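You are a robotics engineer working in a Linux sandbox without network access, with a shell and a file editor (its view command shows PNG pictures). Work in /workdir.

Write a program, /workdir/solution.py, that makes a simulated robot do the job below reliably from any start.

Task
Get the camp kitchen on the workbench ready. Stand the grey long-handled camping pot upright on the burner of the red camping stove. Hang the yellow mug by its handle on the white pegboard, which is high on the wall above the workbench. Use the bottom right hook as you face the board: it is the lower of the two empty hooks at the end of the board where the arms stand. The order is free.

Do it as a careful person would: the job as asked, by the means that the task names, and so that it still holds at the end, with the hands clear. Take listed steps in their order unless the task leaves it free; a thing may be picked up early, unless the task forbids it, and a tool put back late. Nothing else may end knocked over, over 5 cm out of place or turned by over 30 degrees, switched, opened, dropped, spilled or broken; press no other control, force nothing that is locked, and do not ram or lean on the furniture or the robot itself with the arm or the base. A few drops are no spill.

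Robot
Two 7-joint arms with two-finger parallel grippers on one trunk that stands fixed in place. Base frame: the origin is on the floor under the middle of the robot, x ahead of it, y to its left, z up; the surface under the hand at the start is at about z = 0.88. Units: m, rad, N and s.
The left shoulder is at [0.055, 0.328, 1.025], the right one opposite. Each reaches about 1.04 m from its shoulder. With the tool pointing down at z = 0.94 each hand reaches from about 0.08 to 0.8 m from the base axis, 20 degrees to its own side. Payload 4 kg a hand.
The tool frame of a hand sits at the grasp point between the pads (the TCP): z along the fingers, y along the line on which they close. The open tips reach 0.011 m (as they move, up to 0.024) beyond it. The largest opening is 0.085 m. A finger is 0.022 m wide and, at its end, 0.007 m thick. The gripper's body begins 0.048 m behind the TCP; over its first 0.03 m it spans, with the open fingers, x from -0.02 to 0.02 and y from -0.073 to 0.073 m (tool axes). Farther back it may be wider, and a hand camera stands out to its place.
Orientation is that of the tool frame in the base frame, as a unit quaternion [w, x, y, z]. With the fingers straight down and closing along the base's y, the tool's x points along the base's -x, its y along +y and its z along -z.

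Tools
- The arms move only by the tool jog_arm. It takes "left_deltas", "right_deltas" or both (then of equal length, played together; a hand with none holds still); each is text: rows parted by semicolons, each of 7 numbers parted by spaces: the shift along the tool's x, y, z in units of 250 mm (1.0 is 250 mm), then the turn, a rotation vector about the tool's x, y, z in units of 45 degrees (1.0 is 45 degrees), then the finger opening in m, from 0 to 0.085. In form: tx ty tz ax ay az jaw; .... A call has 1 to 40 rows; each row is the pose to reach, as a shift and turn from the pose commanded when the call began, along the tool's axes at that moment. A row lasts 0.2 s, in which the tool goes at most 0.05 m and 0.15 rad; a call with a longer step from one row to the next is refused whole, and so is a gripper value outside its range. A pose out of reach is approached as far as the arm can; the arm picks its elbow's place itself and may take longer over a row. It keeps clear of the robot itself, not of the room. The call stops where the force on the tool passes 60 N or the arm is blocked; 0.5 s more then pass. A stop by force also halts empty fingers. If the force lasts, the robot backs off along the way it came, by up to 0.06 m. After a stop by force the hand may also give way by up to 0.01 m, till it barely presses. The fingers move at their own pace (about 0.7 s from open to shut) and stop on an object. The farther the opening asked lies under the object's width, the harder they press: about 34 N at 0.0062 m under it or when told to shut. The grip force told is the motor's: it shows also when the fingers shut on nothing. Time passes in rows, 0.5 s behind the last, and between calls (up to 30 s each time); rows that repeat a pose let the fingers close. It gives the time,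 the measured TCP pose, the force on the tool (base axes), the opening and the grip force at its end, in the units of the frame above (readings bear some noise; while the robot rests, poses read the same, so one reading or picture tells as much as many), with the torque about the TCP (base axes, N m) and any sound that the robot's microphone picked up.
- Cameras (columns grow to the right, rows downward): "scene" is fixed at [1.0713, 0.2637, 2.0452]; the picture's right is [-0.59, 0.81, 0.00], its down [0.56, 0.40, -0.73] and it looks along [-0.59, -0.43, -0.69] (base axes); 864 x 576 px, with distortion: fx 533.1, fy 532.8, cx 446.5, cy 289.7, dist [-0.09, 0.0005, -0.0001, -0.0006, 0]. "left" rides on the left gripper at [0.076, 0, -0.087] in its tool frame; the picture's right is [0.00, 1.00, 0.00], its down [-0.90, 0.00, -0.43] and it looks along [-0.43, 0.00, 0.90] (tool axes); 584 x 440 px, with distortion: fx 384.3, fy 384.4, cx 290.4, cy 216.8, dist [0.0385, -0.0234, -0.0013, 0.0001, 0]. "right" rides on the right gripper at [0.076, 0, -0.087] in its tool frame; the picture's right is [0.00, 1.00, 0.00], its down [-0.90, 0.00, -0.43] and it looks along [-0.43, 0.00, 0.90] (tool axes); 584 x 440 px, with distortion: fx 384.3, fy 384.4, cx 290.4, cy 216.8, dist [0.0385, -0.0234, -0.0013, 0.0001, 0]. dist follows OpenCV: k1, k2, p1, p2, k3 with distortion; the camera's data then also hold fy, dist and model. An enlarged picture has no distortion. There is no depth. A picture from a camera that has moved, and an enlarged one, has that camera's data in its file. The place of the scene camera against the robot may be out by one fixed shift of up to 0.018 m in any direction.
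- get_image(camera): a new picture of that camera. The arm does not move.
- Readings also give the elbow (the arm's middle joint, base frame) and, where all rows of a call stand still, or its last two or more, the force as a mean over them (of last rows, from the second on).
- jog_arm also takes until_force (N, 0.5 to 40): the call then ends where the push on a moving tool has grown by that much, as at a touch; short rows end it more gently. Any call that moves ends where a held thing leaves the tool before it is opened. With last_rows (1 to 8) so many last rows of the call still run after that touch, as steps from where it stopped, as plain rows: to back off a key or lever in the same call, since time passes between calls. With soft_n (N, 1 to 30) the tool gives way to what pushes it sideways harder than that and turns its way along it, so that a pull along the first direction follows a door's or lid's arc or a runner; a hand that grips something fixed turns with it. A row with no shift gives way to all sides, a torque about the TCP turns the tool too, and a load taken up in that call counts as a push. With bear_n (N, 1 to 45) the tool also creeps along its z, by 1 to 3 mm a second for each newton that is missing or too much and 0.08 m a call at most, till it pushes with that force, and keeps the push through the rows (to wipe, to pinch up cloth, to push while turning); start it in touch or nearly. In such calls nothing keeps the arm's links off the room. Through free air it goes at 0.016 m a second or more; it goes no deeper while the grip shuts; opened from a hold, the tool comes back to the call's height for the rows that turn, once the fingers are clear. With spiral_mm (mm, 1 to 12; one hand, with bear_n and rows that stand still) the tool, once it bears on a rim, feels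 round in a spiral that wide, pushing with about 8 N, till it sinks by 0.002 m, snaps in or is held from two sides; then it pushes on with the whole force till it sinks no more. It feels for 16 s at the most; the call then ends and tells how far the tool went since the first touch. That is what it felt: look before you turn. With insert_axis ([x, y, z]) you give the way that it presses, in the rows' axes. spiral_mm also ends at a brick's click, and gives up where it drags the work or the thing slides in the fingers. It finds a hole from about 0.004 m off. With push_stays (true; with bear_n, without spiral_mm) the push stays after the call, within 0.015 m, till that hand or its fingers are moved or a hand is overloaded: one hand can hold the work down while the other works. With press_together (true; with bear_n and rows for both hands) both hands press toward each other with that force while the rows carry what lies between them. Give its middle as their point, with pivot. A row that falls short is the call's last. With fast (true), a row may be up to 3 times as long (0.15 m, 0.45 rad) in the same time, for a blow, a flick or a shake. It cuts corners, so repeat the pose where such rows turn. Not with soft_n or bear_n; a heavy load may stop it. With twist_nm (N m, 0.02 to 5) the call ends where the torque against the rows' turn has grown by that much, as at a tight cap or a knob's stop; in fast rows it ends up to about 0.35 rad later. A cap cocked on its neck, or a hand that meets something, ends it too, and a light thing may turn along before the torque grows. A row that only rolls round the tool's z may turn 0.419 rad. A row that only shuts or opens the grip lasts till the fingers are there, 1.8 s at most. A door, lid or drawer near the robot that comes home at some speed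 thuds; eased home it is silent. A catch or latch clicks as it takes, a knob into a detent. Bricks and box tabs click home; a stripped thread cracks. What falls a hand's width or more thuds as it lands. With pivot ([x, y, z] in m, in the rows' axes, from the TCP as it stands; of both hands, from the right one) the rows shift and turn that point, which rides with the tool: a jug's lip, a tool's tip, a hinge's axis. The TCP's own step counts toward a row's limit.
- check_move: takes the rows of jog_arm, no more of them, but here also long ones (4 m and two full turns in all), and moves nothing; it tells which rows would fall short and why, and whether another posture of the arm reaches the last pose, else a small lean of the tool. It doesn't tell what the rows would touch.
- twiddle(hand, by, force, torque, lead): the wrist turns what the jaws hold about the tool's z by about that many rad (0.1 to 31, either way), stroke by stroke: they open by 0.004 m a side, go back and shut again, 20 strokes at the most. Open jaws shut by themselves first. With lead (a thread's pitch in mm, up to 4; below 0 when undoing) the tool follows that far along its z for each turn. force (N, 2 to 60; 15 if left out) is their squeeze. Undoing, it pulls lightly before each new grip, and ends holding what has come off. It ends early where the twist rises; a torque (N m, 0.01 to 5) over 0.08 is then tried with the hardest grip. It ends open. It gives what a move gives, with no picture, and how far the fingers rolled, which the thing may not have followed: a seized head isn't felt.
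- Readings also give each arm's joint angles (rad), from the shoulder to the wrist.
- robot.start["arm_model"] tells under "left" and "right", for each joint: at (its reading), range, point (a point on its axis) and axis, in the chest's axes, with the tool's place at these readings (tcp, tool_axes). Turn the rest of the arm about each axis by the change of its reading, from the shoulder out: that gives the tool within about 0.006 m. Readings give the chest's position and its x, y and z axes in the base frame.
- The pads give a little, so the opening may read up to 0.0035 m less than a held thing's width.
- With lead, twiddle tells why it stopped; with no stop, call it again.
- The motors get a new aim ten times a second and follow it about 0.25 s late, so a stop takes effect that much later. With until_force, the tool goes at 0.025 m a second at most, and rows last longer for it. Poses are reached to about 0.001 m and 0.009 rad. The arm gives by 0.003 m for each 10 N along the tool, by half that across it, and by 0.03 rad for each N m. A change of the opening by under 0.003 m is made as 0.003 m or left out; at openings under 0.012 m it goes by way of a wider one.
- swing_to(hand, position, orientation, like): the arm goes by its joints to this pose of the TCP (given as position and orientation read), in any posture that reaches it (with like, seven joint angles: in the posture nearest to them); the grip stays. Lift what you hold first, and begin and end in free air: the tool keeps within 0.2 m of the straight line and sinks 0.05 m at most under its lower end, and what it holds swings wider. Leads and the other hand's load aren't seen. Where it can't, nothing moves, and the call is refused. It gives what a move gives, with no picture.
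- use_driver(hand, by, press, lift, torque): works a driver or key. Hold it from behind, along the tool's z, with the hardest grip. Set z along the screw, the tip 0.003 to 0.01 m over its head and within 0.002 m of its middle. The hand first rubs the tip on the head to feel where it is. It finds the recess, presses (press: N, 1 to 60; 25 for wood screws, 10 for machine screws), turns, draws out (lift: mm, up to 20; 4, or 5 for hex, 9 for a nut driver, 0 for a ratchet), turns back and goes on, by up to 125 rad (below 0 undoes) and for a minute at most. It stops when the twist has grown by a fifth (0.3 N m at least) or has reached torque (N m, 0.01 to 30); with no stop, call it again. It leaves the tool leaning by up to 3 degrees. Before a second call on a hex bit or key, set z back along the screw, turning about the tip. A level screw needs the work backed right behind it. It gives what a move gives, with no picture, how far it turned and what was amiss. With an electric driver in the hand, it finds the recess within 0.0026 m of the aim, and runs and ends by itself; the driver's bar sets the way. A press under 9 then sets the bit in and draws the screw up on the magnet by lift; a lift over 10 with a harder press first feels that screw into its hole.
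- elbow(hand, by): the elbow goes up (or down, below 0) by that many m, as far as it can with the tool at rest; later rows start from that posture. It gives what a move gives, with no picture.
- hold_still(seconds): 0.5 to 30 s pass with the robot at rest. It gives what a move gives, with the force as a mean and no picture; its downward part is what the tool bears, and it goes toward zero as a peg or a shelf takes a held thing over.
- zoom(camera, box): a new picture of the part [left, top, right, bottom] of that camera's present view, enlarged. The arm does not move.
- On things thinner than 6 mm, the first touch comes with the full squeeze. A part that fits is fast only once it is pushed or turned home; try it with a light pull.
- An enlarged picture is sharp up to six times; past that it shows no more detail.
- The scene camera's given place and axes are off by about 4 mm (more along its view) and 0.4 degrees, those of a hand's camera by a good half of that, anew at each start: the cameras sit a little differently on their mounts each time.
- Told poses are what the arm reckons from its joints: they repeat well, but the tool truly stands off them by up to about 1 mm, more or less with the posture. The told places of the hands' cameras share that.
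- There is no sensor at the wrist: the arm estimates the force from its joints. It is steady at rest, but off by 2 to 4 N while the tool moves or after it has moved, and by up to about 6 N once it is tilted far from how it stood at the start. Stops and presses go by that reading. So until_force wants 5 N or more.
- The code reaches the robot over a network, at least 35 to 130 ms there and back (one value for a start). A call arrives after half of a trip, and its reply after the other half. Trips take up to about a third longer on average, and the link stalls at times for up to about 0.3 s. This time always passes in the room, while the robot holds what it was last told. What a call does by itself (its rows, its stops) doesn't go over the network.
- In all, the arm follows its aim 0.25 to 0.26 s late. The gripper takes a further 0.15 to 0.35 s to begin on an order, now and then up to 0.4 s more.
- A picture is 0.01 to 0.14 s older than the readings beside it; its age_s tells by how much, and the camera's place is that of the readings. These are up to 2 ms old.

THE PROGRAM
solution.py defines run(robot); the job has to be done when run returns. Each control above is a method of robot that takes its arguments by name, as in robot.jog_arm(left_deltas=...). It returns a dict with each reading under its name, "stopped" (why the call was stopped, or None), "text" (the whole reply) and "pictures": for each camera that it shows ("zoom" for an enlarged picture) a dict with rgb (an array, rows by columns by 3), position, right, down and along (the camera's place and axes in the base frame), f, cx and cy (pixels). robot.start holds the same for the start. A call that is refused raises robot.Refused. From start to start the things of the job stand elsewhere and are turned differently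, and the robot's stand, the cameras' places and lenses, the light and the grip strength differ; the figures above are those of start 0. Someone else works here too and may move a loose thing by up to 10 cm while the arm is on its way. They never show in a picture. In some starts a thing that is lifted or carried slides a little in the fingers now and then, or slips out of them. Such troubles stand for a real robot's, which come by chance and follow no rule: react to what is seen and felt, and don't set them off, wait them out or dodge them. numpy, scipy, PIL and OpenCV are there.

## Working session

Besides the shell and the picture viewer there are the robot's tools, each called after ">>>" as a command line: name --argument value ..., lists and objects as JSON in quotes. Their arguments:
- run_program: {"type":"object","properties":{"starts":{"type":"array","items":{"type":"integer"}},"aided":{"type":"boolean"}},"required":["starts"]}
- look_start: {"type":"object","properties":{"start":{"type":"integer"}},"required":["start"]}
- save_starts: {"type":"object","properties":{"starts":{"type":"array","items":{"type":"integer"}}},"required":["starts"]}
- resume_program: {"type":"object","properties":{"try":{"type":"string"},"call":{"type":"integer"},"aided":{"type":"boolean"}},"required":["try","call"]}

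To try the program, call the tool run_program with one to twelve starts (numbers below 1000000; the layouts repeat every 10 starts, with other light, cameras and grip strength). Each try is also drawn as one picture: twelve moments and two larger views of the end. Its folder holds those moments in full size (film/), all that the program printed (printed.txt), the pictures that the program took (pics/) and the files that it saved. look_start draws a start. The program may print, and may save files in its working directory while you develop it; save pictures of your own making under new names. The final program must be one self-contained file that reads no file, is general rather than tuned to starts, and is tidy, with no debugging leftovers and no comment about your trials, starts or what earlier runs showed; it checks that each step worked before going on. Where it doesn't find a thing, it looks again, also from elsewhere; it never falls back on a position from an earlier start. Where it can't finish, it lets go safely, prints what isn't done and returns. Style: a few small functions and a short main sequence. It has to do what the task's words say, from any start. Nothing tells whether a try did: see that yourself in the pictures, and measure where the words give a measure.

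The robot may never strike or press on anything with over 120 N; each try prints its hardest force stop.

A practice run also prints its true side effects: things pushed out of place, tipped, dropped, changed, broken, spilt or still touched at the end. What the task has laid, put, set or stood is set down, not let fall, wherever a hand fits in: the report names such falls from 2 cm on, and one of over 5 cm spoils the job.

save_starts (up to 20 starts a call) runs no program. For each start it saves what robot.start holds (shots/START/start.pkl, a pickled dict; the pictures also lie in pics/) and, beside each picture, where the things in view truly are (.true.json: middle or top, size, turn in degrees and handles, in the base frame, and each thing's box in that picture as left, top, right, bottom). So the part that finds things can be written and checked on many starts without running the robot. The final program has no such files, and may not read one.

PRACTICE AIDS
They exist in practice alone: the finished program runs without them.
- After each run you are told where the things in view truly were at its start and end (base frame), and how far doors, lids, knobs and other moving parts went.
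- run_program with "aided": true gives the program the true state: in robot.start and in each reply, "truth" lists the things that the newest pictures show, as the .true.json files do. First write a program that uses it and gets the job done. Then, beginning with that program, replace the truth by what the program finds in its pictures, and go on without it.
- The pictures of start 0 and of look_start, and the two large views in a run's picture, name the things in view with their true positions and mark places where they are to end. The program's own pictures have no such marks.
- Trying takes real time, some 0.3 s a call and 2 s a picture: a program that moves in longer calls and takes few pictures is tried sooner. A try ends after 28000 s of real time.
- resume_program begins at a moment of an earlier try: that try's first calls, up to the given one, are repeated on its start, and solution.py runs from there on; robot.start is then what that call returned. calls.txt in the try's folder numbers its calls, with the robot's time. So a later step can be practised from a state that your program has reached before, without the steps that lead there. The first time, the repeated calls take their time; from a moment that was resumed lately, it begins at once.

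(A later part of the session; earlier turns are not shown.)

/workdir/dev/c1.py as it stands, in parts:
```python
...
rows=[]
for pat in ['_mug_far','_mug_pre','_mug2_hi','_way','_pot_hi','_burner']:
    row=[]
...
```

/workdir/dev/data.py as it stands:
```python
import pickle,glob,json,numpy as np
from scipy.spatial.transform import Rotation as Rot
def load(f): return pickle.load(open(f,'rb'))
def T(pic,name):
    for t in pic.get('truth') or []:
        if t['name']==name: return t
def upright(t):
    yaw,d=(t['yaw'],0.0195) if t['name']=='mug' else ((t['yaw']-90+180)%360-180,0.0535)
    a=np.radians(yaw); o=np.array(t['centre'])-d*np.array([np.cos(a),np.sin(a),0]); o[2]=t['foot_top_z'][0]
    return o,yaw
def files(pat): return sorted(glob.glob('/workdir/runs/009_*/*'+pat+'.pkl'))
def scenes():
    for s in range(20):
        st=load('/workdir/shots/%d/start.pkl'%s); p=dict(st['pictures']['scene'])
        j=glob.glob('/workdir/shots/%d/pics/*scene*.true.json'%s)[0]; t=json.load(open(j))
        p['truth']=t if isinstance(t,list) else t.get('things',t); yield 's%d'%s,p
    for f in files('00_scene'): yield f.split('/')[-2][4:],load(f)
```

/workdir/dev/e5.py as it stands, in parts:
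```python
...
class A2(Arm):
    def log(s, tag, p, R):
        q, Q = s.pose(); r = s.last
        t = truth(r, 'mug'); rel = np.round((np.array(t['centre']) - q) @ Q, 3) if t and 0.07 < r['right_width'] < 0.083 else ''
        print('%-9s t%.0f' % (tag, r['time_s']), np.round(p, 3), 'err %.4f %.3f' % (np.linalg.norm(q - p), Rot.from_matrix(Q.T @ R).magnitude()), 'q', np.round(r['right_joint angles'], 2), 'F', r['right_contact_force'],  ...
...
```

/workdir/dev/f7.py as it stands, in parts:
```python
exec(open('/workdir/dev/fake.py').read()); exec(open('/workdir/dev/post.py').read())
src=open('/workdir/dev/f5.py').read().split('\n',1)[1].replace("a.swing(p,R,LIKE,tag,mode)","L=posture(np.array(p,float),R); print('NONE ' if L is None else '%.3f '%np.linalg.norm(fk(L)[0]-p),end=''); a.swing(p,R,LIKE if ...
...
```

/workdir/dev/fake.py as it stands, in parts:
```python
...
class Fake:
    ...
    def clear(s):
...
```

View /tmp/a.png

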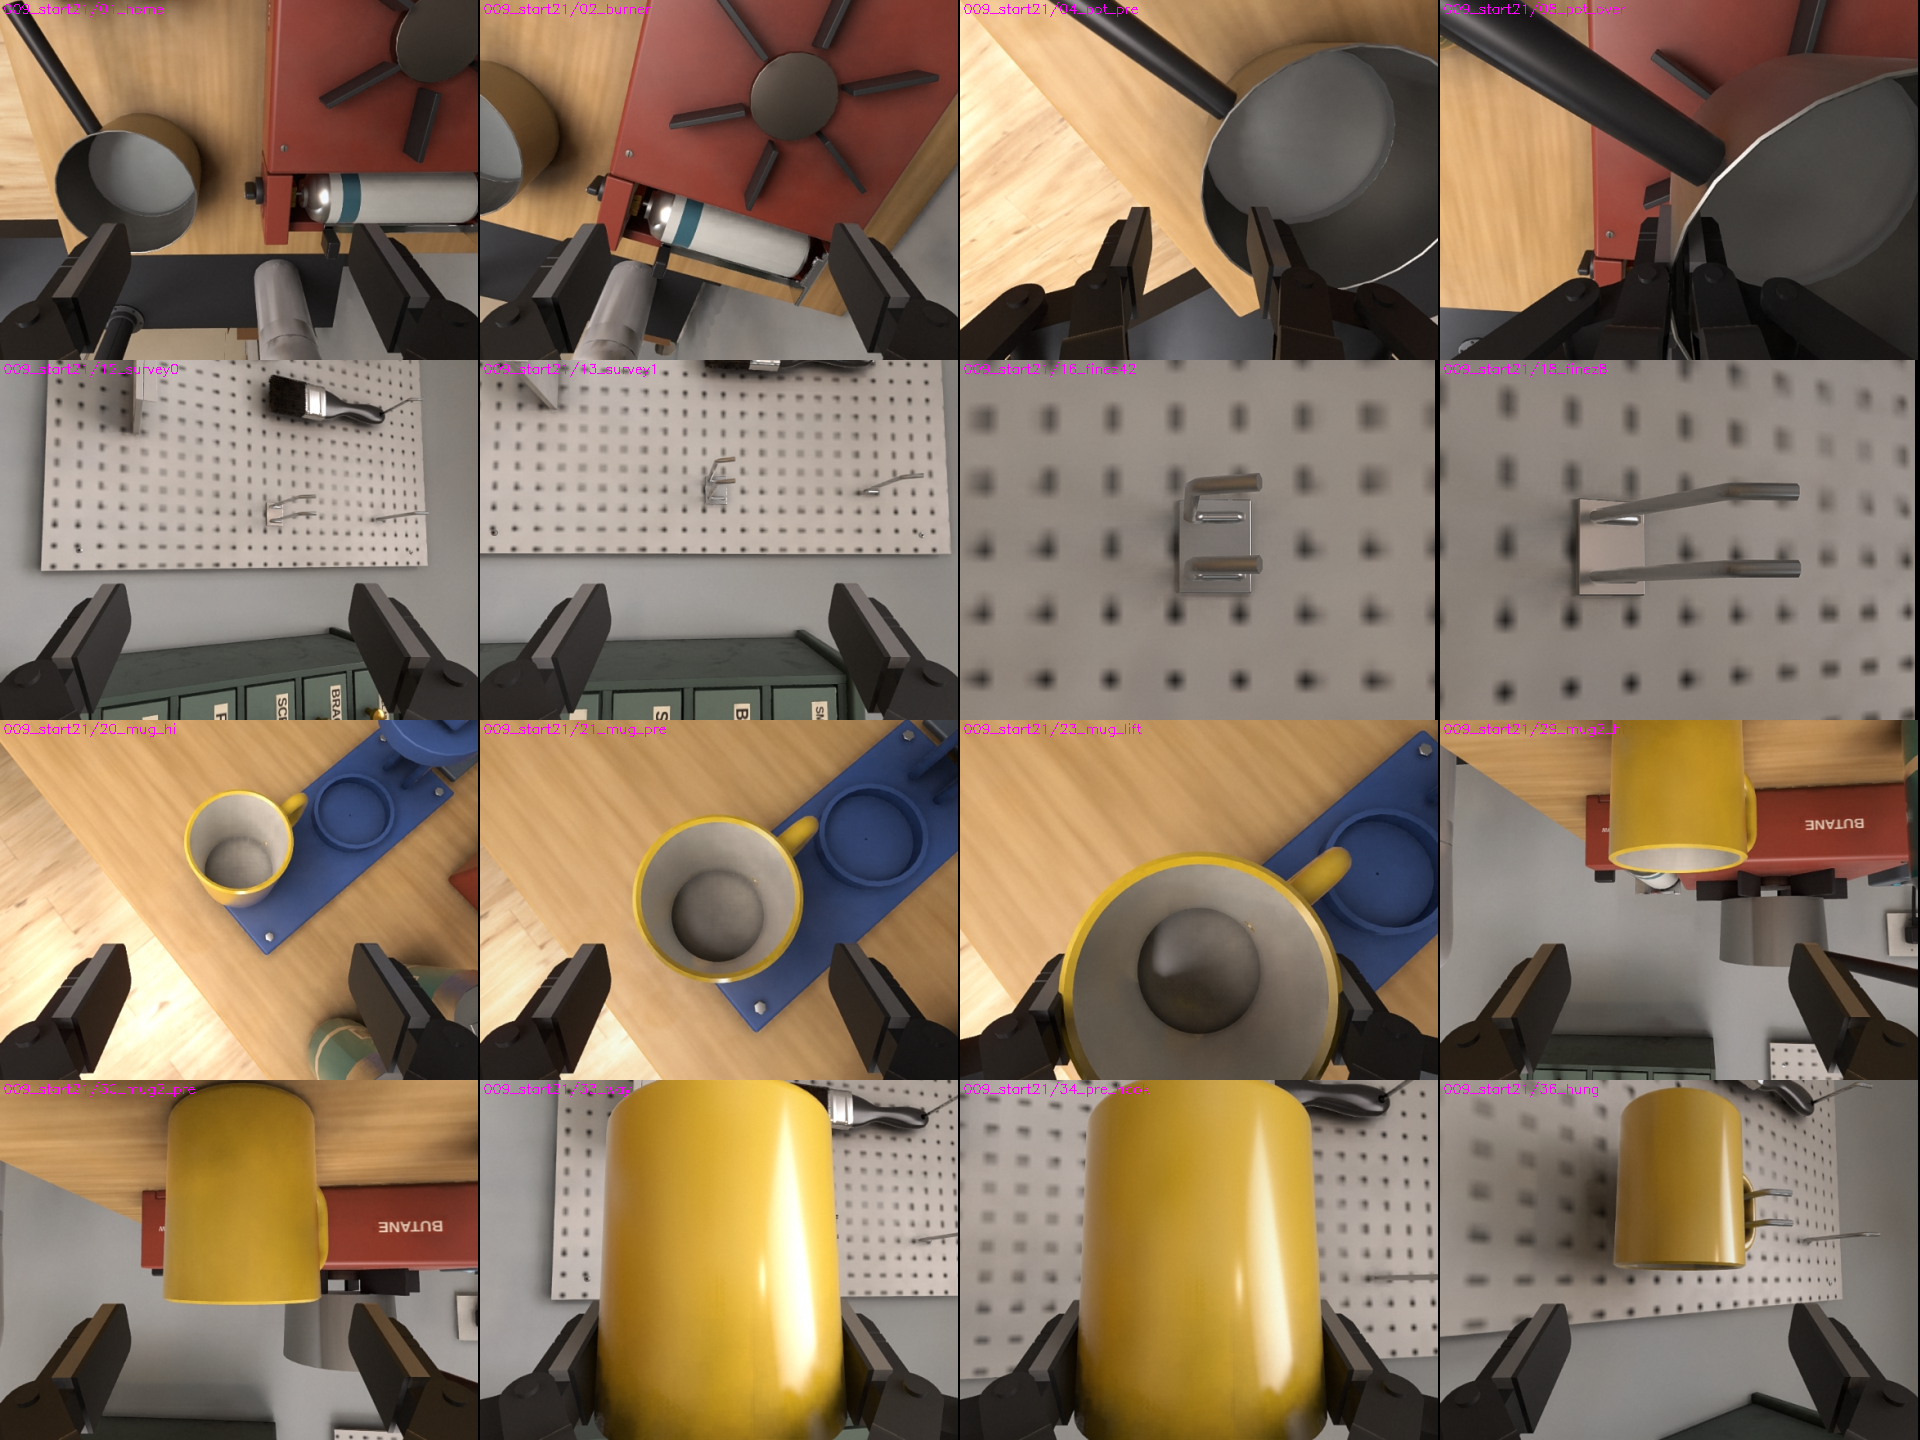

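```bash
cd /workdir; cat > dev/v0.py <<'E'
import cv2
import numpy as np
from scipy.spatial.transform import Rotation as Rot
X, Y, Z = np.eye(3)
BENCH = 0.88
def unit(v):
    return np.asarray(v, float) / np.linalg.norm(v)
def frame(z, x):
    z = unit(z)
    x = unit(x - np.dot(x, z) * z)
    return np.column_stack([x, np.cross(z, x), z])
def turn(axis, degrees):
    return Rot.from_rotvec(np.radians(degrees) * np.asarray(axis)).as_matrix()
def pose(position, rotation=np.eye(3)):
    T = np.eye(4)
    T[:3, :3], T[:3, 3] = rotation, position
    return T
def moved(T, points):
    return np.asarray(points) @ T[:3, :3].T + T[:3, 3]
inv = np.linalg.inv
def ring(radius, height, n=40):
    a = np.arange(n) * 2 * np.pi / n
    return np.column_stack([radius * np.cos(a), radius * np.sin(a), np.full(n, height)])
def tube(path, radius):
    path = np.array(path, float)
    return [np.vstack([moved(pose(end, frame(b - a, np.array([0.1, 0.7, 0.7]))), ring(radius, 0, 10)) for end in (a, b)])
            for a, b in zip(path, path[1:])]
class View:
    def __init__(self, picture):
        self.K = np.array([[picture['f'], 0, picture['cx']], [0, picture.get('fy', picture['f']), picture['cy']], [0, 0, 1]])
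        self.rgb = cv2.undistort(picture['rgb'], self.K, np.array(picture.get('dist', np.zeros(5))))
        self.pose = pose(picture['position'], np.column_stack([picture[k] for k in ('right', 'down', 'along')]))
    def project(self, points):
        q = (points - self.pose[:3, 3]) @ self.pose[:3, :3] @ self.K.T
        return q[..., :2] / np.maximum(q[..., 2:], 0.01)
    def paint(self, T, solids, hole=None):
        mask = np.zeros(self.rgb.shape[:2], np.uint8)
        for points in solids:
            cv2.fillConvexPoly(mask, cv2.convexHull(np.int32(16 * self.project(moved(T, points)))), 1, shift=4)
        if hole is not None and moved(inv(T), self.pose[:3, 3])[2] > hole[0, 2]:
            cv2.fillConvexPoly(mask, np.int32(16 * self.project(moved(T, hole))), 0, shift=4)
        return mask
HANDLE = [(r / 1000, 0, z / 1000) for r, z in [(40, 77.5), (58, 77.5), (68, 73.5), (72, 64), (72, 40), (69, 30.5), (61, 25), (40, 20)]]
MUG = [np.vstack([ring(0.04, 0), ring(0.04, 0.095)])] + tube(HANDLE, 0.0053), ring(0.036, 0.095)
POT = [ring(0.07, 0.086)] + tube([(0.07, 0, 0.07), (0.177, 0, 0.07)], 0.007), None
E
cat > dev/c2.py <<'E'
import sys; sys.path.insert(0,'dev')
from data import *; from v0 import *
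def feat(rgb):
    L=np.log(cv2.GaussianBlur(rgb.astype(np.float32),(0,0),0.6)+15)
    return L[...,1]-L[...,2], L[...,0]-L[...,1]
def pc(a): return '%5.2f %5.2f %5.2f'%tuple(np.percentile(a,[5,50,95])) if len(a) else '   -  '
def rep(tag,p):
    v=View(p); gb,rg=feat(v.rgb); t=T(p,'mug'); o,y=upright(t)
    m=v.paint(pose(o,turn(Z,y)),*MUG); val=v.rgb.max(2)
    k=5 if 'scene' in tag or tag[0]=='s' else 5
    i=(cv2.erode(m,np.ones((k,k)))>0)
    wood=(rg>0.12)&(rg<0.6)&(gb>0.25)&(val>60)&~(cv2.dilate(m,np.ones((21,21)))>0)
    print('%-26s mug gb %s rg %s | wood gb %s rg %s | d: mug %s wood %s'%(tag,pc(gb[i]),pc(rg[i]),pc(gb[wood]),pc(rg[wood]),pc((gb-rg)[i]),pc((gb-rg)[wood])))
for pat in ['_mug_far','_mug_pre','_mug2_pre']:
    for f in files(pat)[::2]: rep(f[-22:-4],load(f))
for n,p in list(scenes())[::3]: rep(n,p)
E
python3 dev/c2.py
```

```text
start20/19_mug_far         mug gb  0.03  0.45  0.91 rg  0.12  0.24  0.28 | wood gb  0.28  0.36  0.42 rg  0.17  0.24  0.29 | d: mug -0.11  0.20  0.68 wood  0.07  0.13  0.16
start22/19_mug_far         mug gb -0.02  0.61  0.95 rg  0.05  0.17  0.20 | wood gb  0.31  0.37  0.41 rg  0.18  0.21  0.26 | d: mug -0.09  0.43  0.76 wood  0.10  0.16  0.18
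start24/19_mug_far         mug gb  0.14  0.65  0.97 rg  0.15  0.27  0.31 | wood gb  0.28  0.41  0.46 rg  0.17  0.31  0.35 | d: mug -0.06  0.38  0.70 wood  0.05  0.11  0.14
start26/19_mug_far         mug gb  0.14  0.61  0.92 rg  0.01  0.18  0.22 | wood gb  0.31  0.37  0.41 rg  0.14  0.23  0.27 | d: mug -0.02  0.43  0.81 wood  0.09  0.14  0.23
start28/19_mug_far         mug gb  0.05  0.58  0.93 rg  0.09  0.19  0.22 | wood gb  0.29  0.37  0.43 rg  0.15  0.20  0.26 | d: mug -0.07  0.40  0.74 wood  0.10  0.17  0.21
start33/19_mug_far         mug gb  0.26  0.69  1.04 rg  0.10  0.19  0.22 | wood gb  0.30  0.37  0.41 rg  0.18  0.21  0.25 | d: mug  0.11  0.50  0.82 wood  0.11  0.15  0.18
start20/21_mug_pre         mug gb  0.11  0.76  1.14 rg  0.12  0.21  0.25 | wood gb  0.29  0.37  0.43 rg  0.18  0.23  0.27 | d: mug -0.01  0.54  0.93 wood  0.09  0.14  0.18
start21/21_mug_pre         mug gb  0.10  0.75  1.09 rg  0.07  0.19  0.23 | wood gb  0.28  0.36  0.41 rg  0.20  0.23  0.26 | d: mug  0.02  0.57  0.89 wood  0.08  0.13  0.17
start23/21_mug_pre         mug gb -0.06  0.83  1.20 rg  0.06  0.21  0.27 | wood gb  0.31  0.41  0.46 rg  0.21  0.25  0.28 | d: mug -0.15  0.61  0.98 wood  0.10  0.16  0.20
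start24/23_mug_pre         mug gb  0.32  0.80  1.06 rg  0.18  0.26  0.29 | wood gb  0.30  0.41  0.47 rg  0.24  0.30  0.35 | d: mug  0.14  0.53  0.79 wood  0.06  0.11  0.14
start26/21_mug_pre         mug gb  0.08  0.72  0.97 rg  0.00  0.10  0.20 | wood gb  0.33  0.39  0.43 rg  0.13  0.22  0.26 | d: mug  0.05  0.60  0.93 wood  0.12  0.18  0.26
start28/21_mug_pre         mug gb  0.11  0.59  1.10 rg  0.04  0.14  0.18 | wood gb  0.31  0.37  0.44 rg  0.17  0.20  0.25 | d: mug  0.06  0.45  0.92 wood  0.13  0.17  0.21
start29/21_mug_pre         mug gb  0.19  0.76  1.07 rg  0.11  0.20  0.25 | wood gb  0.33  0.43  0.48 rg  0.20  0.26  0.29 | d: mug  0.05  0.56  0.85 wood  0.13  0.17  0.20
start37/26_mug_pre         mug gb  0.26  0.93  1.23 rg  0.19  0.28  0.32 | wood gb  0.30  0.45  0.50 rg  0.23  0.31  0.34 | d: mug  0.05  0.65  0.94 wood  0.06  0.14  0.18
tart20/32_mug2_pre         mug gb  0.65  1.00  1.15 rg  0.24  0.27  0.32 | wood gb  0.34  0.42  0.45 rg  0.23  0.25  0.28 | d: mug  0.37  0.73  0.87 wood  0.09  0.17  0.19
tart22/30_mug2_pre         mug gb  0.69  0.99  1.13 rg  0.18  0.21  0.24 | wood gb  0.28  0.40  0.43 rg  0.19  0.22  0.26 | d: mug  0.49  0.78  0.91 wood  0.08  0.17  0.20
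tart25/30_mug2_pre         mug gb  0.65  0.92  1.04 rg  0.20  0.24  0.29 | wood gb  0.29  0.34  0.37 rg  0.20  0.23  0.26 | d: mug  0.41  0.69  0.79 wood  0.07  0.11  0.14
tart27/35_mug2_pre         mug gb  0.60  1.04  1.19 rg  0.21  0.25  0.29 | wood gb  0.34  0.42  0.45 rg  0.21  0.23  0.27 | d: mug  0.34  0.79  0.94 wood  0.11  0.19  0.21
tart29/30_mug2_pre         mug gb  0.67  1.10  1.24 rg  0.25  0.27  0.31 | wood gb  0.37  0.47  0.50 rg  0.25  0.28  0.32 | d: mug  0.40  0.83  0.96 wood  0.11  0.19  0.21
s0                         mug gb -0.22  0.74  0.95 rg -0.09  0.24  0.26 | wood gb  0.26  0.37  0.44 rg  0.14  0.20  0.29 | d: mug -0.13  0.51  0.73 wood  0.10  0.15  0.21
s3                         mug gb -0.34  0.17  1.12 rg -0.20  0.14  0.26 | wood gb  0.29  0.42  0.54 rg  0.20  0.25  0.34 | d: mug -0.17 -0.00  0.86 wood  0.06  0.17  0.22
s6                         mug gb  0.01  0.97  1.10 rg  0.07  0.23  0.27 | wood gb  0.26  0.36  0.44 rg  0.15  0.21  0.31 | d: mug -0.07  0.73  0.87 wood  0.08  0.14  0.19
s9                         mug gb  0.21  0.97  1.06 rg  0.07  0.17  0.22 | wood gb  0.28  0.36  0.42 rg  0.16  0.20  0.28 | d: mug  0.13  0.78  0.88 wood  0.05  0.16  0.20
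s12                        mug gb  0.14  0.71  0.93 rg  0.17  0.38  0.44 | wood gb  0.26  0.31  0.44 rg  0.20  0.26  0.34 | d: mug -0.03  0.32  0.56 wood  0.01  0.06  0.11
s15                        mug gb  0.05  1.05  1.18 rg  0.10  0.28  0.32 | wood gb  0.29  0.41  0.49 rg  0.19  0.25  0.34 | d: mug -0.06  0.76  0.91 wood  0.08  0.14  0.21
s18                        mug gb  0.46  0.67  0.81 rg  0.24  0.30  0.33 | wood gb  0.25  0.32  0.43 rg  0.14  0.23  0.31 | d: mug  0.18  0.37  0.53 wood  0.05  0.11  0.15
start21                    mug gb  0.14  0.71  0.97 rg  0.11  0.28  0.37 | wood gb  0.26  0.31  0.42 rg  0.19  0.21  0.29 | d: mug  0.02  0.46  0.64 wood  0.07  0.09  0.15
start24                    mug gb  0.50  1.05  1.17 rg  0.20  0.23  0.27 | wood gb  0.27  0.39  0.45 rg  0.19  0.25  0.32 | d: mug  0.25  0.81  0.93 wood  0.04  0.14  0.19
start27                    mug gb  0.10  0.66  1.10 rg  0.04  0.18  0.27 | wood gb  0.26  0.39  0.46 rg  0.14  0.21  0.29 | d: mug  0.05  0.47  0.87 wood  0.09  0.17  0.22
start33                    mug gb  0.09  0.88  1.08 rg  0.10  0.26  0.30 | wood gb  0.26  0.32  0.42 rg  0.18  0.23  0.29 | d: mug -0.04  0.60  0.83 wood  0.06  0.09  0.17
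```

```bash
cd /workdir; cat > dev/c3.py <<'E'
import sys; sys.path.insert(0,'dev')
from data import *; from v0 import *
def logs(rgb):
    r,g,b=np.log(cv2.GaussianBlur(rgb.astype(np.float32),(0,0),0.6)+15).transpose(2,0,1); return r,g,b
def yellow(rgb):
    r,g,b=logs(rgb); return np.clip((g-b-0.7*abs(r-g-0.2)-0.52)/0.15,-1,1)*np.clip((rgb.max(2)-40.)/30,0,1)
def grey(rgb):
    r,g,b=logs(rgb); return np.clip((0.35-abs(r-b-0.08)-0*abs(r-g))/0.2,-1,1)
def red(rgb):
    r,g,b=logs(rgb); return np.clip((r-g-1.0*(g-b)-0.2)/0.2,-1,1)
S=dict(scenes())
ps=[S['s12'],S['s3'],load(files('_pot_hi')[2]),load(files('_pot_hi')[-1]),load(files('_burner')[4]),load(files('_pot_done')[6]),load(files('_mug_far')[3])]
rows=[]
for fn in (None,yellow,grey,red):
    row=[]
    for p in ps:
        v=View(p); rgb=v.rgb
        if rgb.shape[1]>600:
            u,w=v.project(np.array([.55,-.25,.9])).astype(int); rgb=rgb[max(0,w-130):w+130,u-170:u+170]
        im=rgb[...,::-1] if fn is None else cv2.cvtColor(np.uint8(127+127*fn(rgb)),cv2.COLOR_GRAY2BGR)
        row.append(cv2.resize(im,(280,210),interpolation=cv2.INTER_AREA))
    rows.append(np.hstack(row))
cv2.imwrite('/tmp/b.png',np.vstack(rows))
E
python3 dev/c3.py
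```

```text
(no output)
```

View /tmp/b.png

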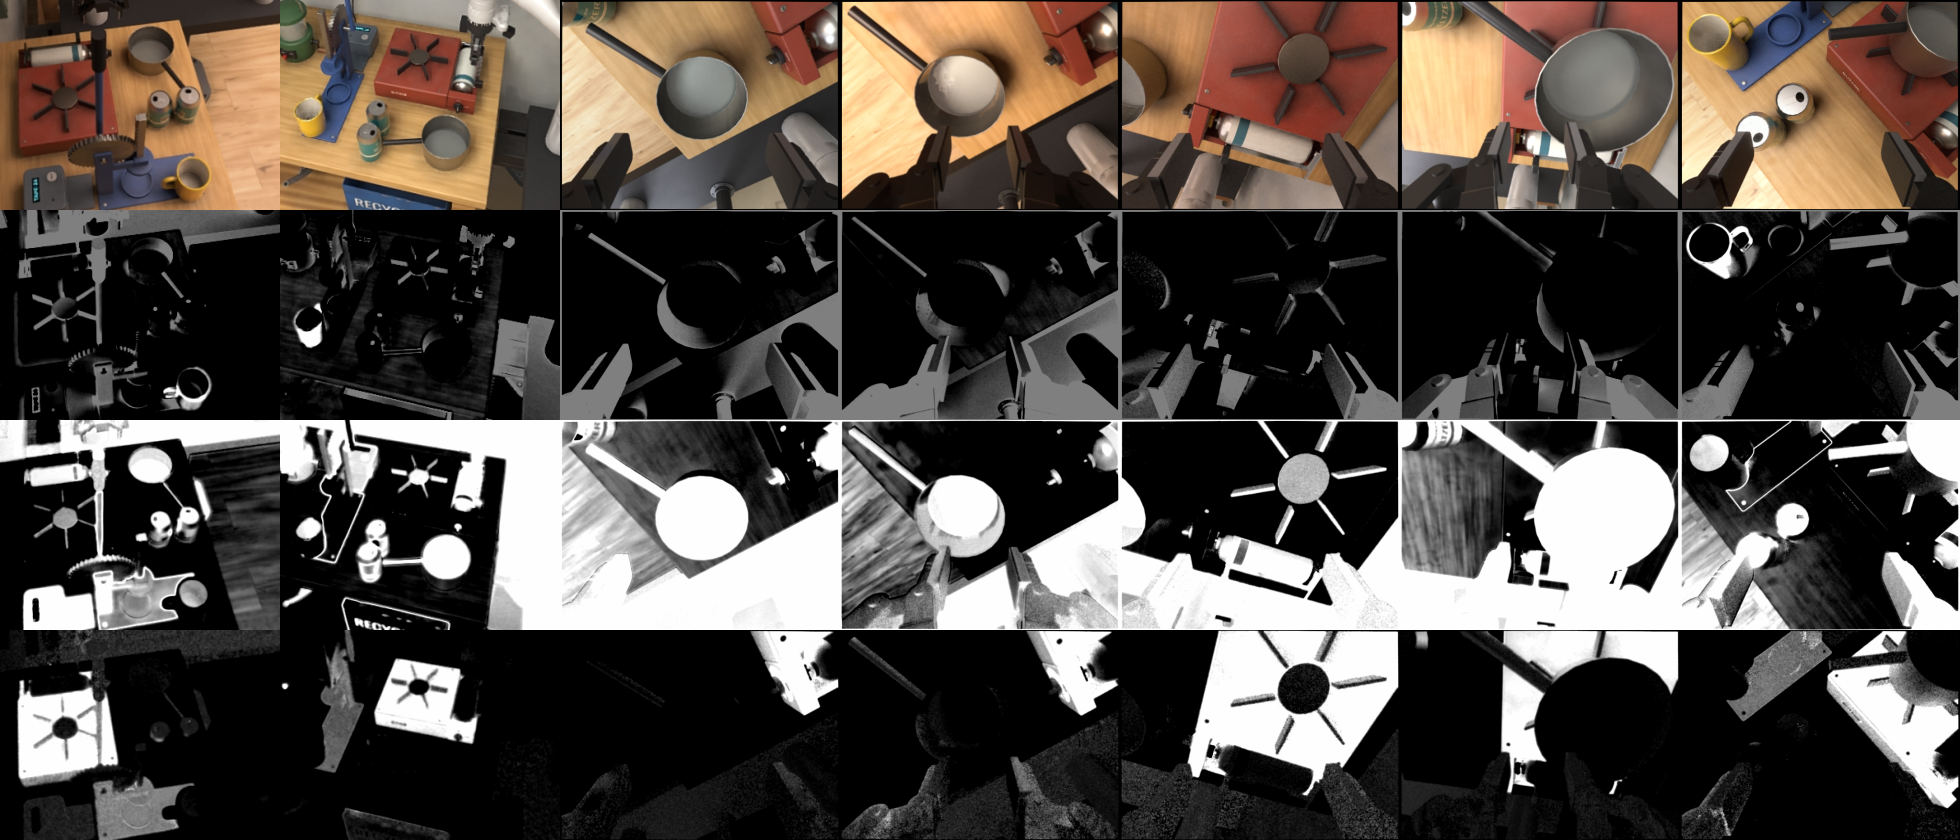

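```bash
cd /workdir; cat > dev/c4.py <<'E'
import sys; sys.path.insert(0,'dev')
from data import *; from v0 import *
rows=[]
for pat,h in (('_survey0',60),('_survey1',60),('_survey2',80),('_finez42',0),('_finez8',0)):
    row=[]
    for f in files(pat)[:12]:
        p=load(f); v=View(p); rgb=v.rgb
        t=T(p,'bottom right pegboard hook')
        u,w=v.project(np.array(t['top'])).astype(int)
        if not h: hh=int(rgb.shape[0]*.4)
        else: hh=h
        rgb=cv2.getRectSubPix(rgb,(2*hh,2*hh),(float(u),float(w)))
        row.append(cv2.resize(rgb[...,::-1],(160,160),interpolation=cv2.INTER_AREA))
    rows.append(np.hstack(row))
print(v.rgb.shape,v.K)
cv2.imwrite('/tmp/b.png',np.vstack(rows))
E
python3 dev/c4.py
```

```text
(443, 584, 3) [[938.3   0.  295.4]
 [  0.  938.3 218.3]
 [  0.    0.    1. ]]
```

View /tmp/b.png

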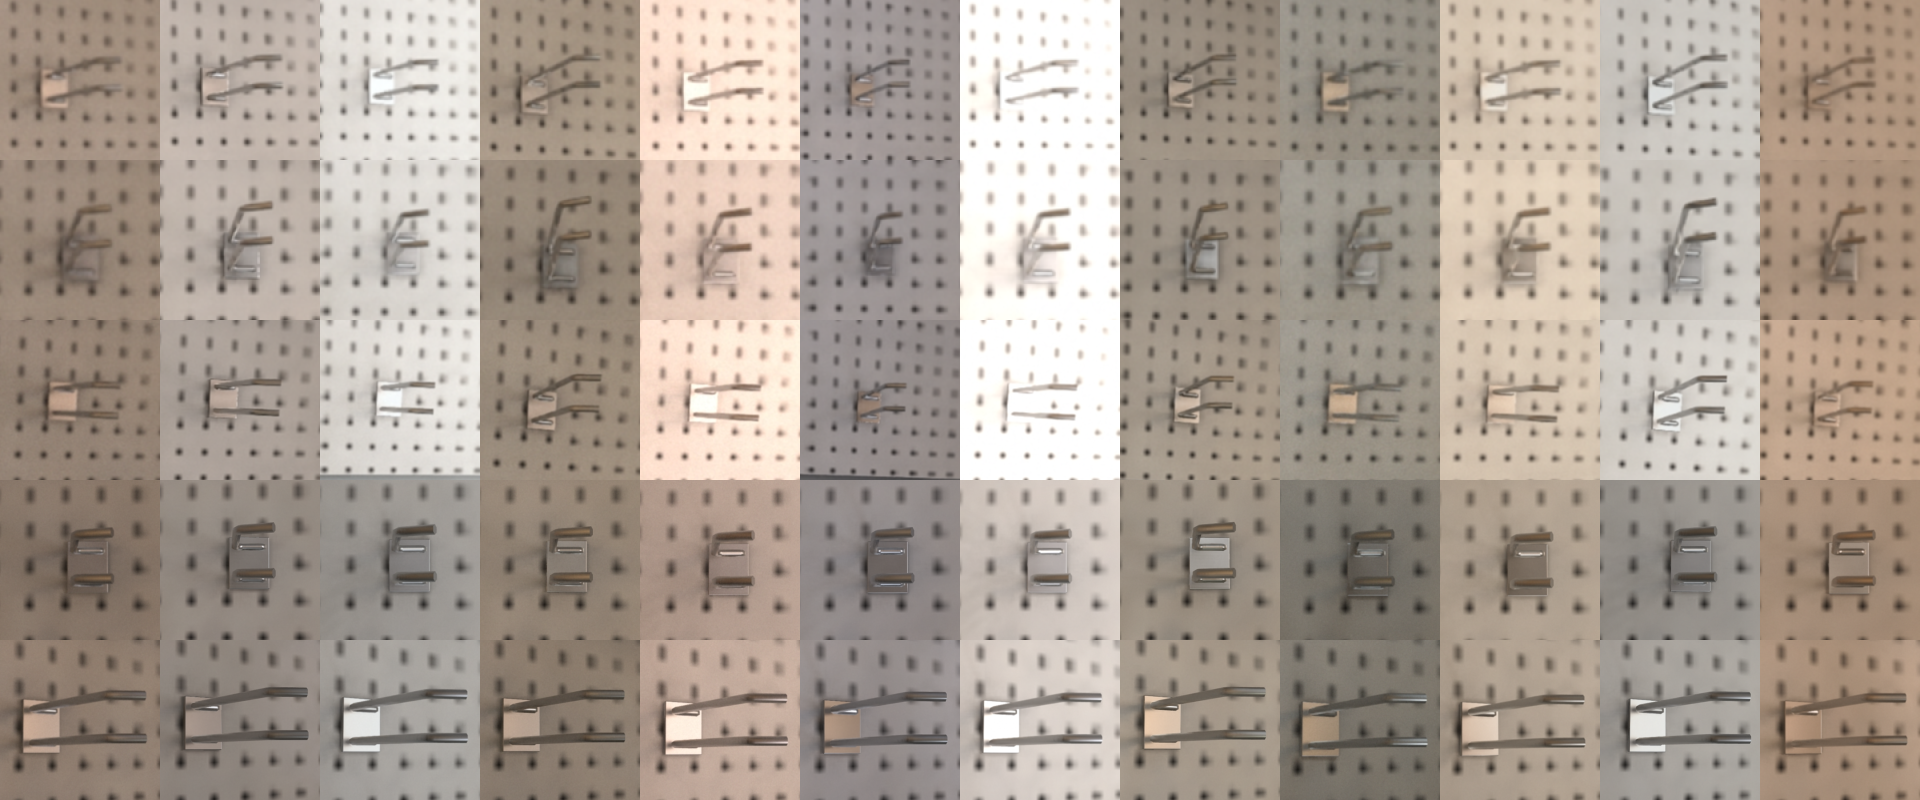

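```bash
cd /workdir; cat > dev/geo.py <<'E'
import itertools

import cv2
import numpy as np
from numpy.linalg import inv, norm
from scipy.optimize import minimize
from scipy.spatial.transform import Rotation

X, Y, Z = np.eye(3)
BENCH = 0.88


# ---------------------------------------------------------------- geometry

def frame(z, x):
    """The rotation with this z axis whose x axis lies nearest to x."""
    z = z / norm(z)
    y = np.cross(z, x)
    y = y / norm(y)
    return np.column_stack([np.cross(y, z), y, z])


def pose(position=(0, 0, 0), rotation=np.eye(3)):
    T = np.eye(4)
    T[:3, :3], T[:3, 3] = rotation, position
    return T


def turn(axis, degrees):
    return pose(rotation=Rotation.from_rotvec(np.radians(degrees) * axis).as_matrix())


def placed(T, points):
    return np.asarray(points) @ T[:3, :3].T + T[:3, 3]


def heading(T):
    return np.degrees(np.arctan2(T[1, 0], T[0, 0]))


def tilt(T):
    return np.degrees(np.arccos(np.clip(T[2, 2], -1, 1)))


def apart(A, B):
    """Distance in m and angle in degrees between two poses."""
    return norm(A[:3, 3] - B[:3, 3]), np.degrees(Rotation.from_matrix(A[:3, :3].T @ B[:3, :3]).magnitude())


def grid(xs, ys, zs):
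    return np.stack(np.meshgrid(xs, ys, zs), -1).reshape(-1, 3)


def ring(radius, height, count=40):
    a = np.arange(count) * 2 * np.pi / count
    return np.column_stack([radius * np.cos(a), radius * np.sin(a), np.full(count, height)])


def tube(path, radius):
    """Convex pieces of a round bar that follows a path."""
    path = np.array(path, float)
    return [np.vstack([placed(pose(end, frame(b - a, X + 2 * Y + Z)), ring(radius, 0, 10)) for end in (a, b)])
            for a, b in zip(path, path[1:])]
E
cat > dev/vis.py <<'E'


# ---------------------------------------------------------------- what things look like

def yellow(r, g, b):
    return (g - b - 0.7 * abs(r - g - 0.2) - 0.55) / 0.2


def grey(r, g, b):
    return (0.38 - abs(r - b - 0.05) - np.maximum(r - 2 * g + b, 0)) / 0.25


def not_red(r, g, b):
    return (0.25 + abs(g - b) - (r - g)) / 0.2


def thin_and_dark(r, g, b):
    return cv2.morphologyEx(g, cv2.MORPH_BLACKHAT, np.ones((25, 25))) / 0.08 - 1.2


def dark(r, g, b):
    return (4.6 - r) / 0.5


class Thing:
    """A shape made of convex pieces, with the colour test that sets it off from its surroundings."""

    def __init__(self, cue, pieces, inside=None, outside=None, opening=None):
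        self.cue, self.pieces, self.opening = cue, pieces, opening
        self.inside, self.outside = inside, outside
        self.points = np.vstack(pieces)
        self.cuts = np.cumsum([len(piece) for piece in pieces])[:-1]
        self.middle = pieces[0].mean(0)


MUG_HANDLE = np.array([(40, 0, 77.5), (58, 0, 77.5), (68, 0, 73.5), (72, 0, 64),
                       (72, 0, 40), (69, 0, 30.5), (61, 0, 25), (40, 0, 20)]) / 1000
MUG = Thing(yellow, [np.vstack([ring(0.04, 0), ring(0.04, 0.095)])] + tube(MUG_HANDLE, 0.0053),
            inside=np.vstack([ring(0.036, z, 12) for z in (0.02, 0.055, 0.09)]), outside=ring(0.1, 0.05, 12),
            opening=ring(0.036, 0.095))
POT = Thing(grey, [ring(0.07, 0.086)] + tube([(0.07, 0, 0.07), (0.177, 0, 0.07)], 0.007),
            inside=np.vstack([ring(0.06, 0.086, 24), ring(0.03, 0.086, 8)]), outside=ring(0.083, 0.086, 24))
BURNER = Thing(not_red, [np.vstack([ring(0.03, -0.01), ring(0.03, -0.02)])]
               + [placed(turn(Z, a), grid([0.036, 0.09], [-0.002, 0.002], [-0.02, 0])) for a in range(0, 360, 60)],
               inside=ring(0.018, -0.01, 8), outside=np.vstack([ring(0.06, -0.02, 13), ring(0.095, -0.02, 13)]))
PRONG = np.array([(0, 0, 0), (0, -0.009, -0.0176), (0, -0.089, -0.021)])
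WIRE = np.array([a + (b - a) * s for a, b in zip(PRONG, PRONG[1:]) for s in (0.1, 0.3, 0.5, 0.7, 0.9)])
HOOK = Thing(thin_and_dark, tube(PRONG + 0.011 * X, 0.0024) + tube(PRONG - 0.011 * X, 0.0024),
             inside=np.vstack([WIRE + x * X for x in (-0.011, 0.011)]),
             outside=np.vstack([WIRE[1::2] + x * X for x in (-0.02, 0, 0.02)]))


def fingers(opening, margin=0.0):
    """The two fingers in the tool frame."""
    tip = 0.024 - 0.013 * (opening / 0.085) ** 2 + margin
    pad = grid([-0.011 - margin, 0.011 + margin], [opening / 2 - margin, opening / 2 + 0.007 + margin], [tip - 0.037, tip])
    link = grid([-0.014, 0.014], [opening / 2, opening / 2 + 0.035], [tip - 0.06]) if margin else pad
    return Thing(dark, [np.vstack([pad, link]) * (1, side, 1) for side in (1, -1)])


# ---------------------------------------------------------------- finding things in pictures

class View:
    """An undistorted picture with its camera's pose."""

    def __init__(self, picture, shift=0.0):
        f = picture["f"]
        self.K = np.array([[f, 0, picture["cx"]], [0, picture.get("fy", f), picture["cy"]], [0, 0, 1]])
        self.eye = np.array(picture["position"]) + shift
        self.axes = np.column_stack([picture[axis] for axis in ("right", "down", "along")])
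        dist = np.array(picture.get("dist", np.zeros(5)))
        maps = cv2.initUndistortRectifyMap(self.K, dist, None, self.K, picture["rgb"].shape[1::-1], cv2.CV_32FC1)
        rgb = cv2.remap(np.float32(picture["rgb"]), *maps, cv2.INTER_LINEAR, borderMode=cv2.BORDER_REPLICATE)
        self.logs = cv2.split(np.log(cv2.GaussianBlur(rgb, (0, 0), 0.6) + 15))
        self.clear = cv2.remap(np.ones(rgb.shape[:2], np.float32), *maps, cv2.INTER_NEAREST)

    def project(self, points):
        q = (points - self.eye) @ (self.axes @ self.K.T)
        return q[..., :2] / np.maximum(q[..., 2:], 0.01)

    def pixels_per_metre(self, point):
        return self.K[0, 0] / norm(point - self.eye)

    def sample(self, image, points):
        """The image's values where the points show; 0 outside of it."""
        uv = np.rint(self.project(points)).astype(int) + 1
        return np.pad(image, 1)[uv[..., 1].clip(0, len(image) + 1), uv[..., 0].clip(0, image.shape[1] + 1)]

    def evidence(self, cue):
        return np.clip(cue(*self.logs), -1, 1) * self.clear

    def contrast(self, image, sigma):
        return (image - cv2.GaussianBlur(image, (0, 0), sigma)) * self.clear

    def paint(self, thing, T):
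        """The pixels that would pass the thing's colour test if it had the pose T."""
        mask = np.zeros(self.clear.shape, np.uint8)
        for piece in np.split(np.int32(16 * self.project(placed(T, thing.points))), thing.cuts):
            cv2.fillConvexPoly(mask, cv2.convexHull(piece), 1, shift=4)
        if thing.opening is not None and (self.eye - T[:3, 3]) @ T[:3, 2] > thing.opening[0, 2]:
            cv2.fillConvexPoly(mask, np.int32(16 * self.project(placed(T, thing.opening))), 0, shift=4)
        return mask


class Match:
    """How well a thing's outline agrees with some views, for edges about `width` m wide."""

    def __init__(self, thing, views, near, width):
        self.thing, self.views = thing, views
        self.scales = [view.pixels_per_metre(near) for view in views]
        self.sigmas = [max(width * scale, 1.5) for scale in self.scales]
        self.edges = [view.contrast(view.evidence(thing.cue), sigma) for view, sigma in zip(views, self.sigmas)]

    def score(self, T):
        masks = [view.paint(self.thing, T) for view in self.views]
        return sum(cv2.mean(edge, mask)[0] * cv2.countNonZero(mask) / (scale * sigma)
                   for edge, mask, scale, sigma in zip(self.edges, masks, self.scales, self.sigmas))

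    def quality(self, T):
        """About 1 for a perfect match of the outline, about 0 for none."""
        ideal = sum(abs(view.contrast(np.float32(view.paint(self.thing, T)), sigma)).sum() / (scale * sigma)
                    for view, scale, sigma in zip(self.views, self.scales, self.sigmas))
        return self.score(T) / (ideal + 0.02)

    def climb(self, T, free, step):
        """The best pose near T; free picks from the shifts along x, y, z and the turns about them."""
        middle = placed(T, self.thing.middle)

        def nudged(values):
            move = np.zeros(6)
            move[free] = values
            return pose(middle + move[:3], Rotation.from_rotvec(move[3:] / 0.05).as_matrix()) @ pose(-middle) @ T

        start = np.zeros(len(free))
        options = dict(initial_simplex=np.vstack([start, step * np.eye(len(free))]), xatol=step / 20, fatol=1)
        return nudged(minimize(lambda values: -self.score(nudged(values)), start, method="Nelder-Mead", options=options).x)


STANDING, SHIFTED, UPRIGHT, ANYHOW = [0, 1, 5], [0, 1, 2], [0, 1, 2, 5], [0, 1, 2, 3, 4, 5]


def likely_places(thing, views, places, count):
    """The few places, well apart, where the thing's colour stands out most."""
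    score = np.zeros(len(places))
    for view in views:
        image = cv2.GaussianBlur(view.evidence(thing.cue), (0, 0), 1)
        for points, sign in ((thing.inside, 1), (thing.outside, -1)):
            for point in points:
                score += sign * view.sample(image, places + point) / len(points)
    for _ in range(count):
        best = places[score.argmax()]
        score[norm(places - best, axis=1) < 0.04] = -np.inf
        yield best


def refine(thing, views, T, free):
    """A close fit from a fair guess, and its quality."""
    for width in (0.008, 0.003):
        match = Match(thing, views, T[:3, 3], width)
        for step in (width, width / 2):
            T = match.climb(T, free, step)
    return T, match.quality(T)


def search(thing, views, places, stances, free, count=2):
    """The best fit of a thing at any of these places in any of these stances, and its quality."""
    fits = []
    for place in likely_places(thing, views, places, count):
        match = Match(thing, views, place, 0.015)
        rough = max((match.climb(pose(place) @ stance, STANDING, 0.015) for stance in stances), key=match.score)
        fits.append(refine(thing, views, rough, free))
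    return max(fits, key=lambda fit: fit[1])
E
cat > dev/tv.py <<'E'
import sys,time; sys.path.insert(0,'/workdir/dev')
from data import *
exec(open('/workdir/dev/geo.py').read()+open('/workdir/dev/vis.py').read())
np.set_printoptions(precision=1,suppress=True,linewidth=200)
def wrap(a): return (a+180)%360-180
def mkview(p,shift=None):
    if 'tool' not in p or norm(np.array(p['position'])-p['tool'][0])>0.2: return View(p)
    tool=pose(*p['tool'])
    v=View(p,0.0 if shift is None else tool[:3,:3]@shift)
    v.clear*=1-v.paint(fingers(p['width'],0.003),tool); return v
def overlay(v,items,name=None,crop=None):
    im=np.uint8(np.clip(np.exp(np.dstack(v.logs[::-1]))-15,0,255)).copy()
    for th,Tm in items:
        cs,_=cv2.findContours(v.paint(th,Tm),cv2.RETR_LIST,cv2.CHAIN_APPROX_NONE); cv2.drawContours(im,cs,-1,(255,0,255),1)
    if name: cv2.putText(im,name,(3,14),0,.5,(255,255,0))
    return im
def tile(ims,cols,w=480,out='/tmp/b.png'):
    ims=[cv2.resize(i,(w,w*3//4),interpolation=cv2.INTER_AREA) for i in ims]
    while len(ims)%cols: ims.append(ims[0]*0)
    cv2.imwrite(out,np.vstack([np.hstack(ims[i:i+cols]) for i in range(0,len(ims),cols)]))
def bench(z): return grid(np.arange(.2,1.0,.008),np.arange(-.65,.3,.008),[z])
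YAWS=[turn(Z,a) for a in range(0,360,45)]
E
cat > dev/t1.py <<'E'
exec(open('/workdir/dev/tv.py').read())
for n,p in scenes():
    v=mkview(p); out=n.ljust(8); t0=time.time()
    for th,name,z,st in ((POT,'camping pot',.88,[turn(Z,a) for a in range(0,360,20)]),(MUG,'mug',.88,YAWS),(BURNER,'butane table stove trivet',.983,[turn(Z,0),turn(Z,30)])):
        Tm,q=search(th,[v],bench(z),st,STANDING)
        t=T(p,name); o,y=upright(t) if 'centre' in t else (np.array(t['top']),0)
        out+=' | %4.0f %4.0f y%4.0f q%.2f'%(*(1000*(Tm[:2,3]-o[:2])),wrap(heading(Tm)-y),q)
    print(out,'%.1fs'%(time.time()-t0),flush=True)
E
time python3 dev/t1.py
```

```text
s0       |   -7   17 y   1 q0.32 |   -8    9 y  -6 q0.16 |   -6   17 y  60 q0.30 1.4s
s1       |  -10  -13 y   0 q0.30 |   -8  -18 y  -3 q0.17 |   -9  -18 y  60 q0.28 1.4s
s2       |   19    4 y  -2 q0.32 |   20  -12 y -20 q0.19 |   20    3 y  -0 q0.30 1.4s
s3       |   23   13 y  -3 q0.38 |   30    8 y   7 q0.23 |   29   16 y  61 q0.30 1.4s
s4       |  -23   13 y  -2 q0.33 |  -23    1 y  -2 q0.16 |  -22   16 y  60 q0.31 1.3s
s5       |   -8  -18 y  -1 q0.34 |   -5  -31 y   2 q0.17 |   -8  -19 y  60 q0.28 1.3s
s6       |    4   -4 y  -3 q0.25 |   -1  -16 y  -6 q0.21 |    5   -4 y  -0 q0.29 1.3s
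s7       |   18   15 y   0 q0.32 |   17    6 y   0 q0.16 |   20   17 y   0 q0.31 1.3s
s8       |   14   -4 y   3 q0.29 |   75 -945 y-102 q0.00 |   15   -1 y  -0 q0.25 1.3s
s9       |    3    6 y  -2 q0.30 |    7  -10 y  -0 q0.17 |    5    2 y  60 q0.29 1.3s
s10      |  -18   13 y   4 q0.28 |  -20   19 y   2 q0.20 |  -18   13 y  60 q0.25 1.4s
s11      |   -4  -10 y   1 q0.29 |   -7  -16 y   1 q0.15 |   -4   -8 y  61 q0.30 1.4s
s12      |   11    0 y   3 q0.24 |    8    1 y   1 q0.23 |   11    2 y  60 q0.24 1.3s
s13      |  -11   -9 y  -4 q0.33 |   -9  -26 y  29 q0.19 |  -12   -9 y  -0 q0.29 1.3s
s14      |   17   -2 y  -5 q0.28 |   16  -21 y  -7 q0.15 |   18   -3 y  -0 q0.28 1.3s
s15      |    5   -7 y  -2 q0.31 |    1  -15 y  -5 q0.24 |    6   -6 y  60 q0.30 1.2s
s16      |    9   -1 y  -2 q0.29 |    7   -1 y  -2 q0.16 |   10   -2 y   0 q0.32 1.5s
s17      |   16   11 y  -4 q0.32 |   17   -6 y -21 q0.21 |   16   10 y  -1 q0.28 1.3s
s18      |   -6    1 y   1 q0.34 |   -5   -3 y   1 q0.24 |   -6   -2 y  60 q0.26 1.2s
s19      |  -16   -2 y  -2 q0.29 |  -14  -16 y  -8 q0.14 |  -17   -4 y  -0 q0.30 1.3s
start20  |   -3    7 y   2 q0.28 |   -4    6 y   2 q0.14 |   -2   12 y  61 q0.22 1.1s
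start21  |   12  -23 y   4 q0.24 |    1  -20 y   5 q0.23 |   10  -20 y  -0 q0.23 1.3s
start22  |    8    3 y   1 q0.29 |    4    5 y  -1 q0.13 |    8    5 y   0 q0.30 1.3s
start23  |   -6   -3 y   3 q0.28 |   -6   -2 y   0 q0.20 |   -5   -5 y  -1 q0.22 1.1s
start24  |   -7    1 y  -4 q0.35 |   -3  -16 y   0 q0.22 |   -6   -0 y  -1 q0.32 1.2s
start25  |  -16  -13 y   4 q0.26 |  -22   -9 y   3 q0.13 |  -17   -9 y  60 q0.25 1.4s
start26  |    6  -12 y  -1 q0.30 |    6  -24 y  -0 q0.16 |    5  -14 y  60 q0.28 1.1s
start27  |   26   23 y  -2 q0.23 |   14   14 y   2 q0.18 |   24   29 y  61 q0.21 1.2s
start28  |   -1  -13 y   4 q0.34 |   -3   -8 y   0 q0.20 |   -0  -11 y  60 q0.23 1.2s
start29  |   26   14 y  -2 q0.24 |   15    5 y   1 q0.21 |   28   17 y   1 q0.23 1.2s
start33  |    5   11 y   0 q0.30 |   -1    7 y  -3 q0.22 |    6   13 y  60 q0.24 1.2s
start37  |   13    1 y   2 q0.32 |    9    0 y   2 q0.24 |   14    4 y  60 q0.26 1.2s
real	0m42.247s
user	0m41.658s
sys	0m0.234s
```

```bash
cd /workdir; sed -i 's/max(width \* scale, 1.5)/max(width * scale, 2.5)/' dev/vis.py; cat > dev/t2.py <<'E'
exec(open('/workdir/dev/tv.py').read())
S=dict(scenes()); ims=[]
for n in ('s8','s13','start22'):
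    p=S[n]; v=mkview(p); o,y=upright(T(p,'mug'))
    print([ (x*1000) for x in likely_places(MUG,[v],bench(.88),3)], o)
    u,w=v.project(o).astype(int); 
    im=overlay(v,[]); ev=cv2.cvtColor(np.uint8(127+127*v.evidence(yellow)),cv2.COLOR_GRAY2BGR)
    ims+=[im,cv2.getRectSubPix(im,(120,90),(float(u),float(w))),cv2.getRectSubPix(ev,(120,90),(float(u),float(w)))]
tile(ims,3,400)
E
python3 dev/t2.py
```

```text
[array([ 952., -650.,  880.]), array([ 952., -610.,  880.]), array([ 952., -570.,  880.])] [ 0.8 -0.1  0.9]
[array([ 824., -130.,  880.]), array([832., -90., 880.]), array([ 864., -114.,  880.])] [ 0.8 -0.1  0.9]
[array([ 784., -162.,  880.]), array([808.,  78., 880.]), array([784., 126., 880.])] [ 0.8 -0.2  0.9]
```

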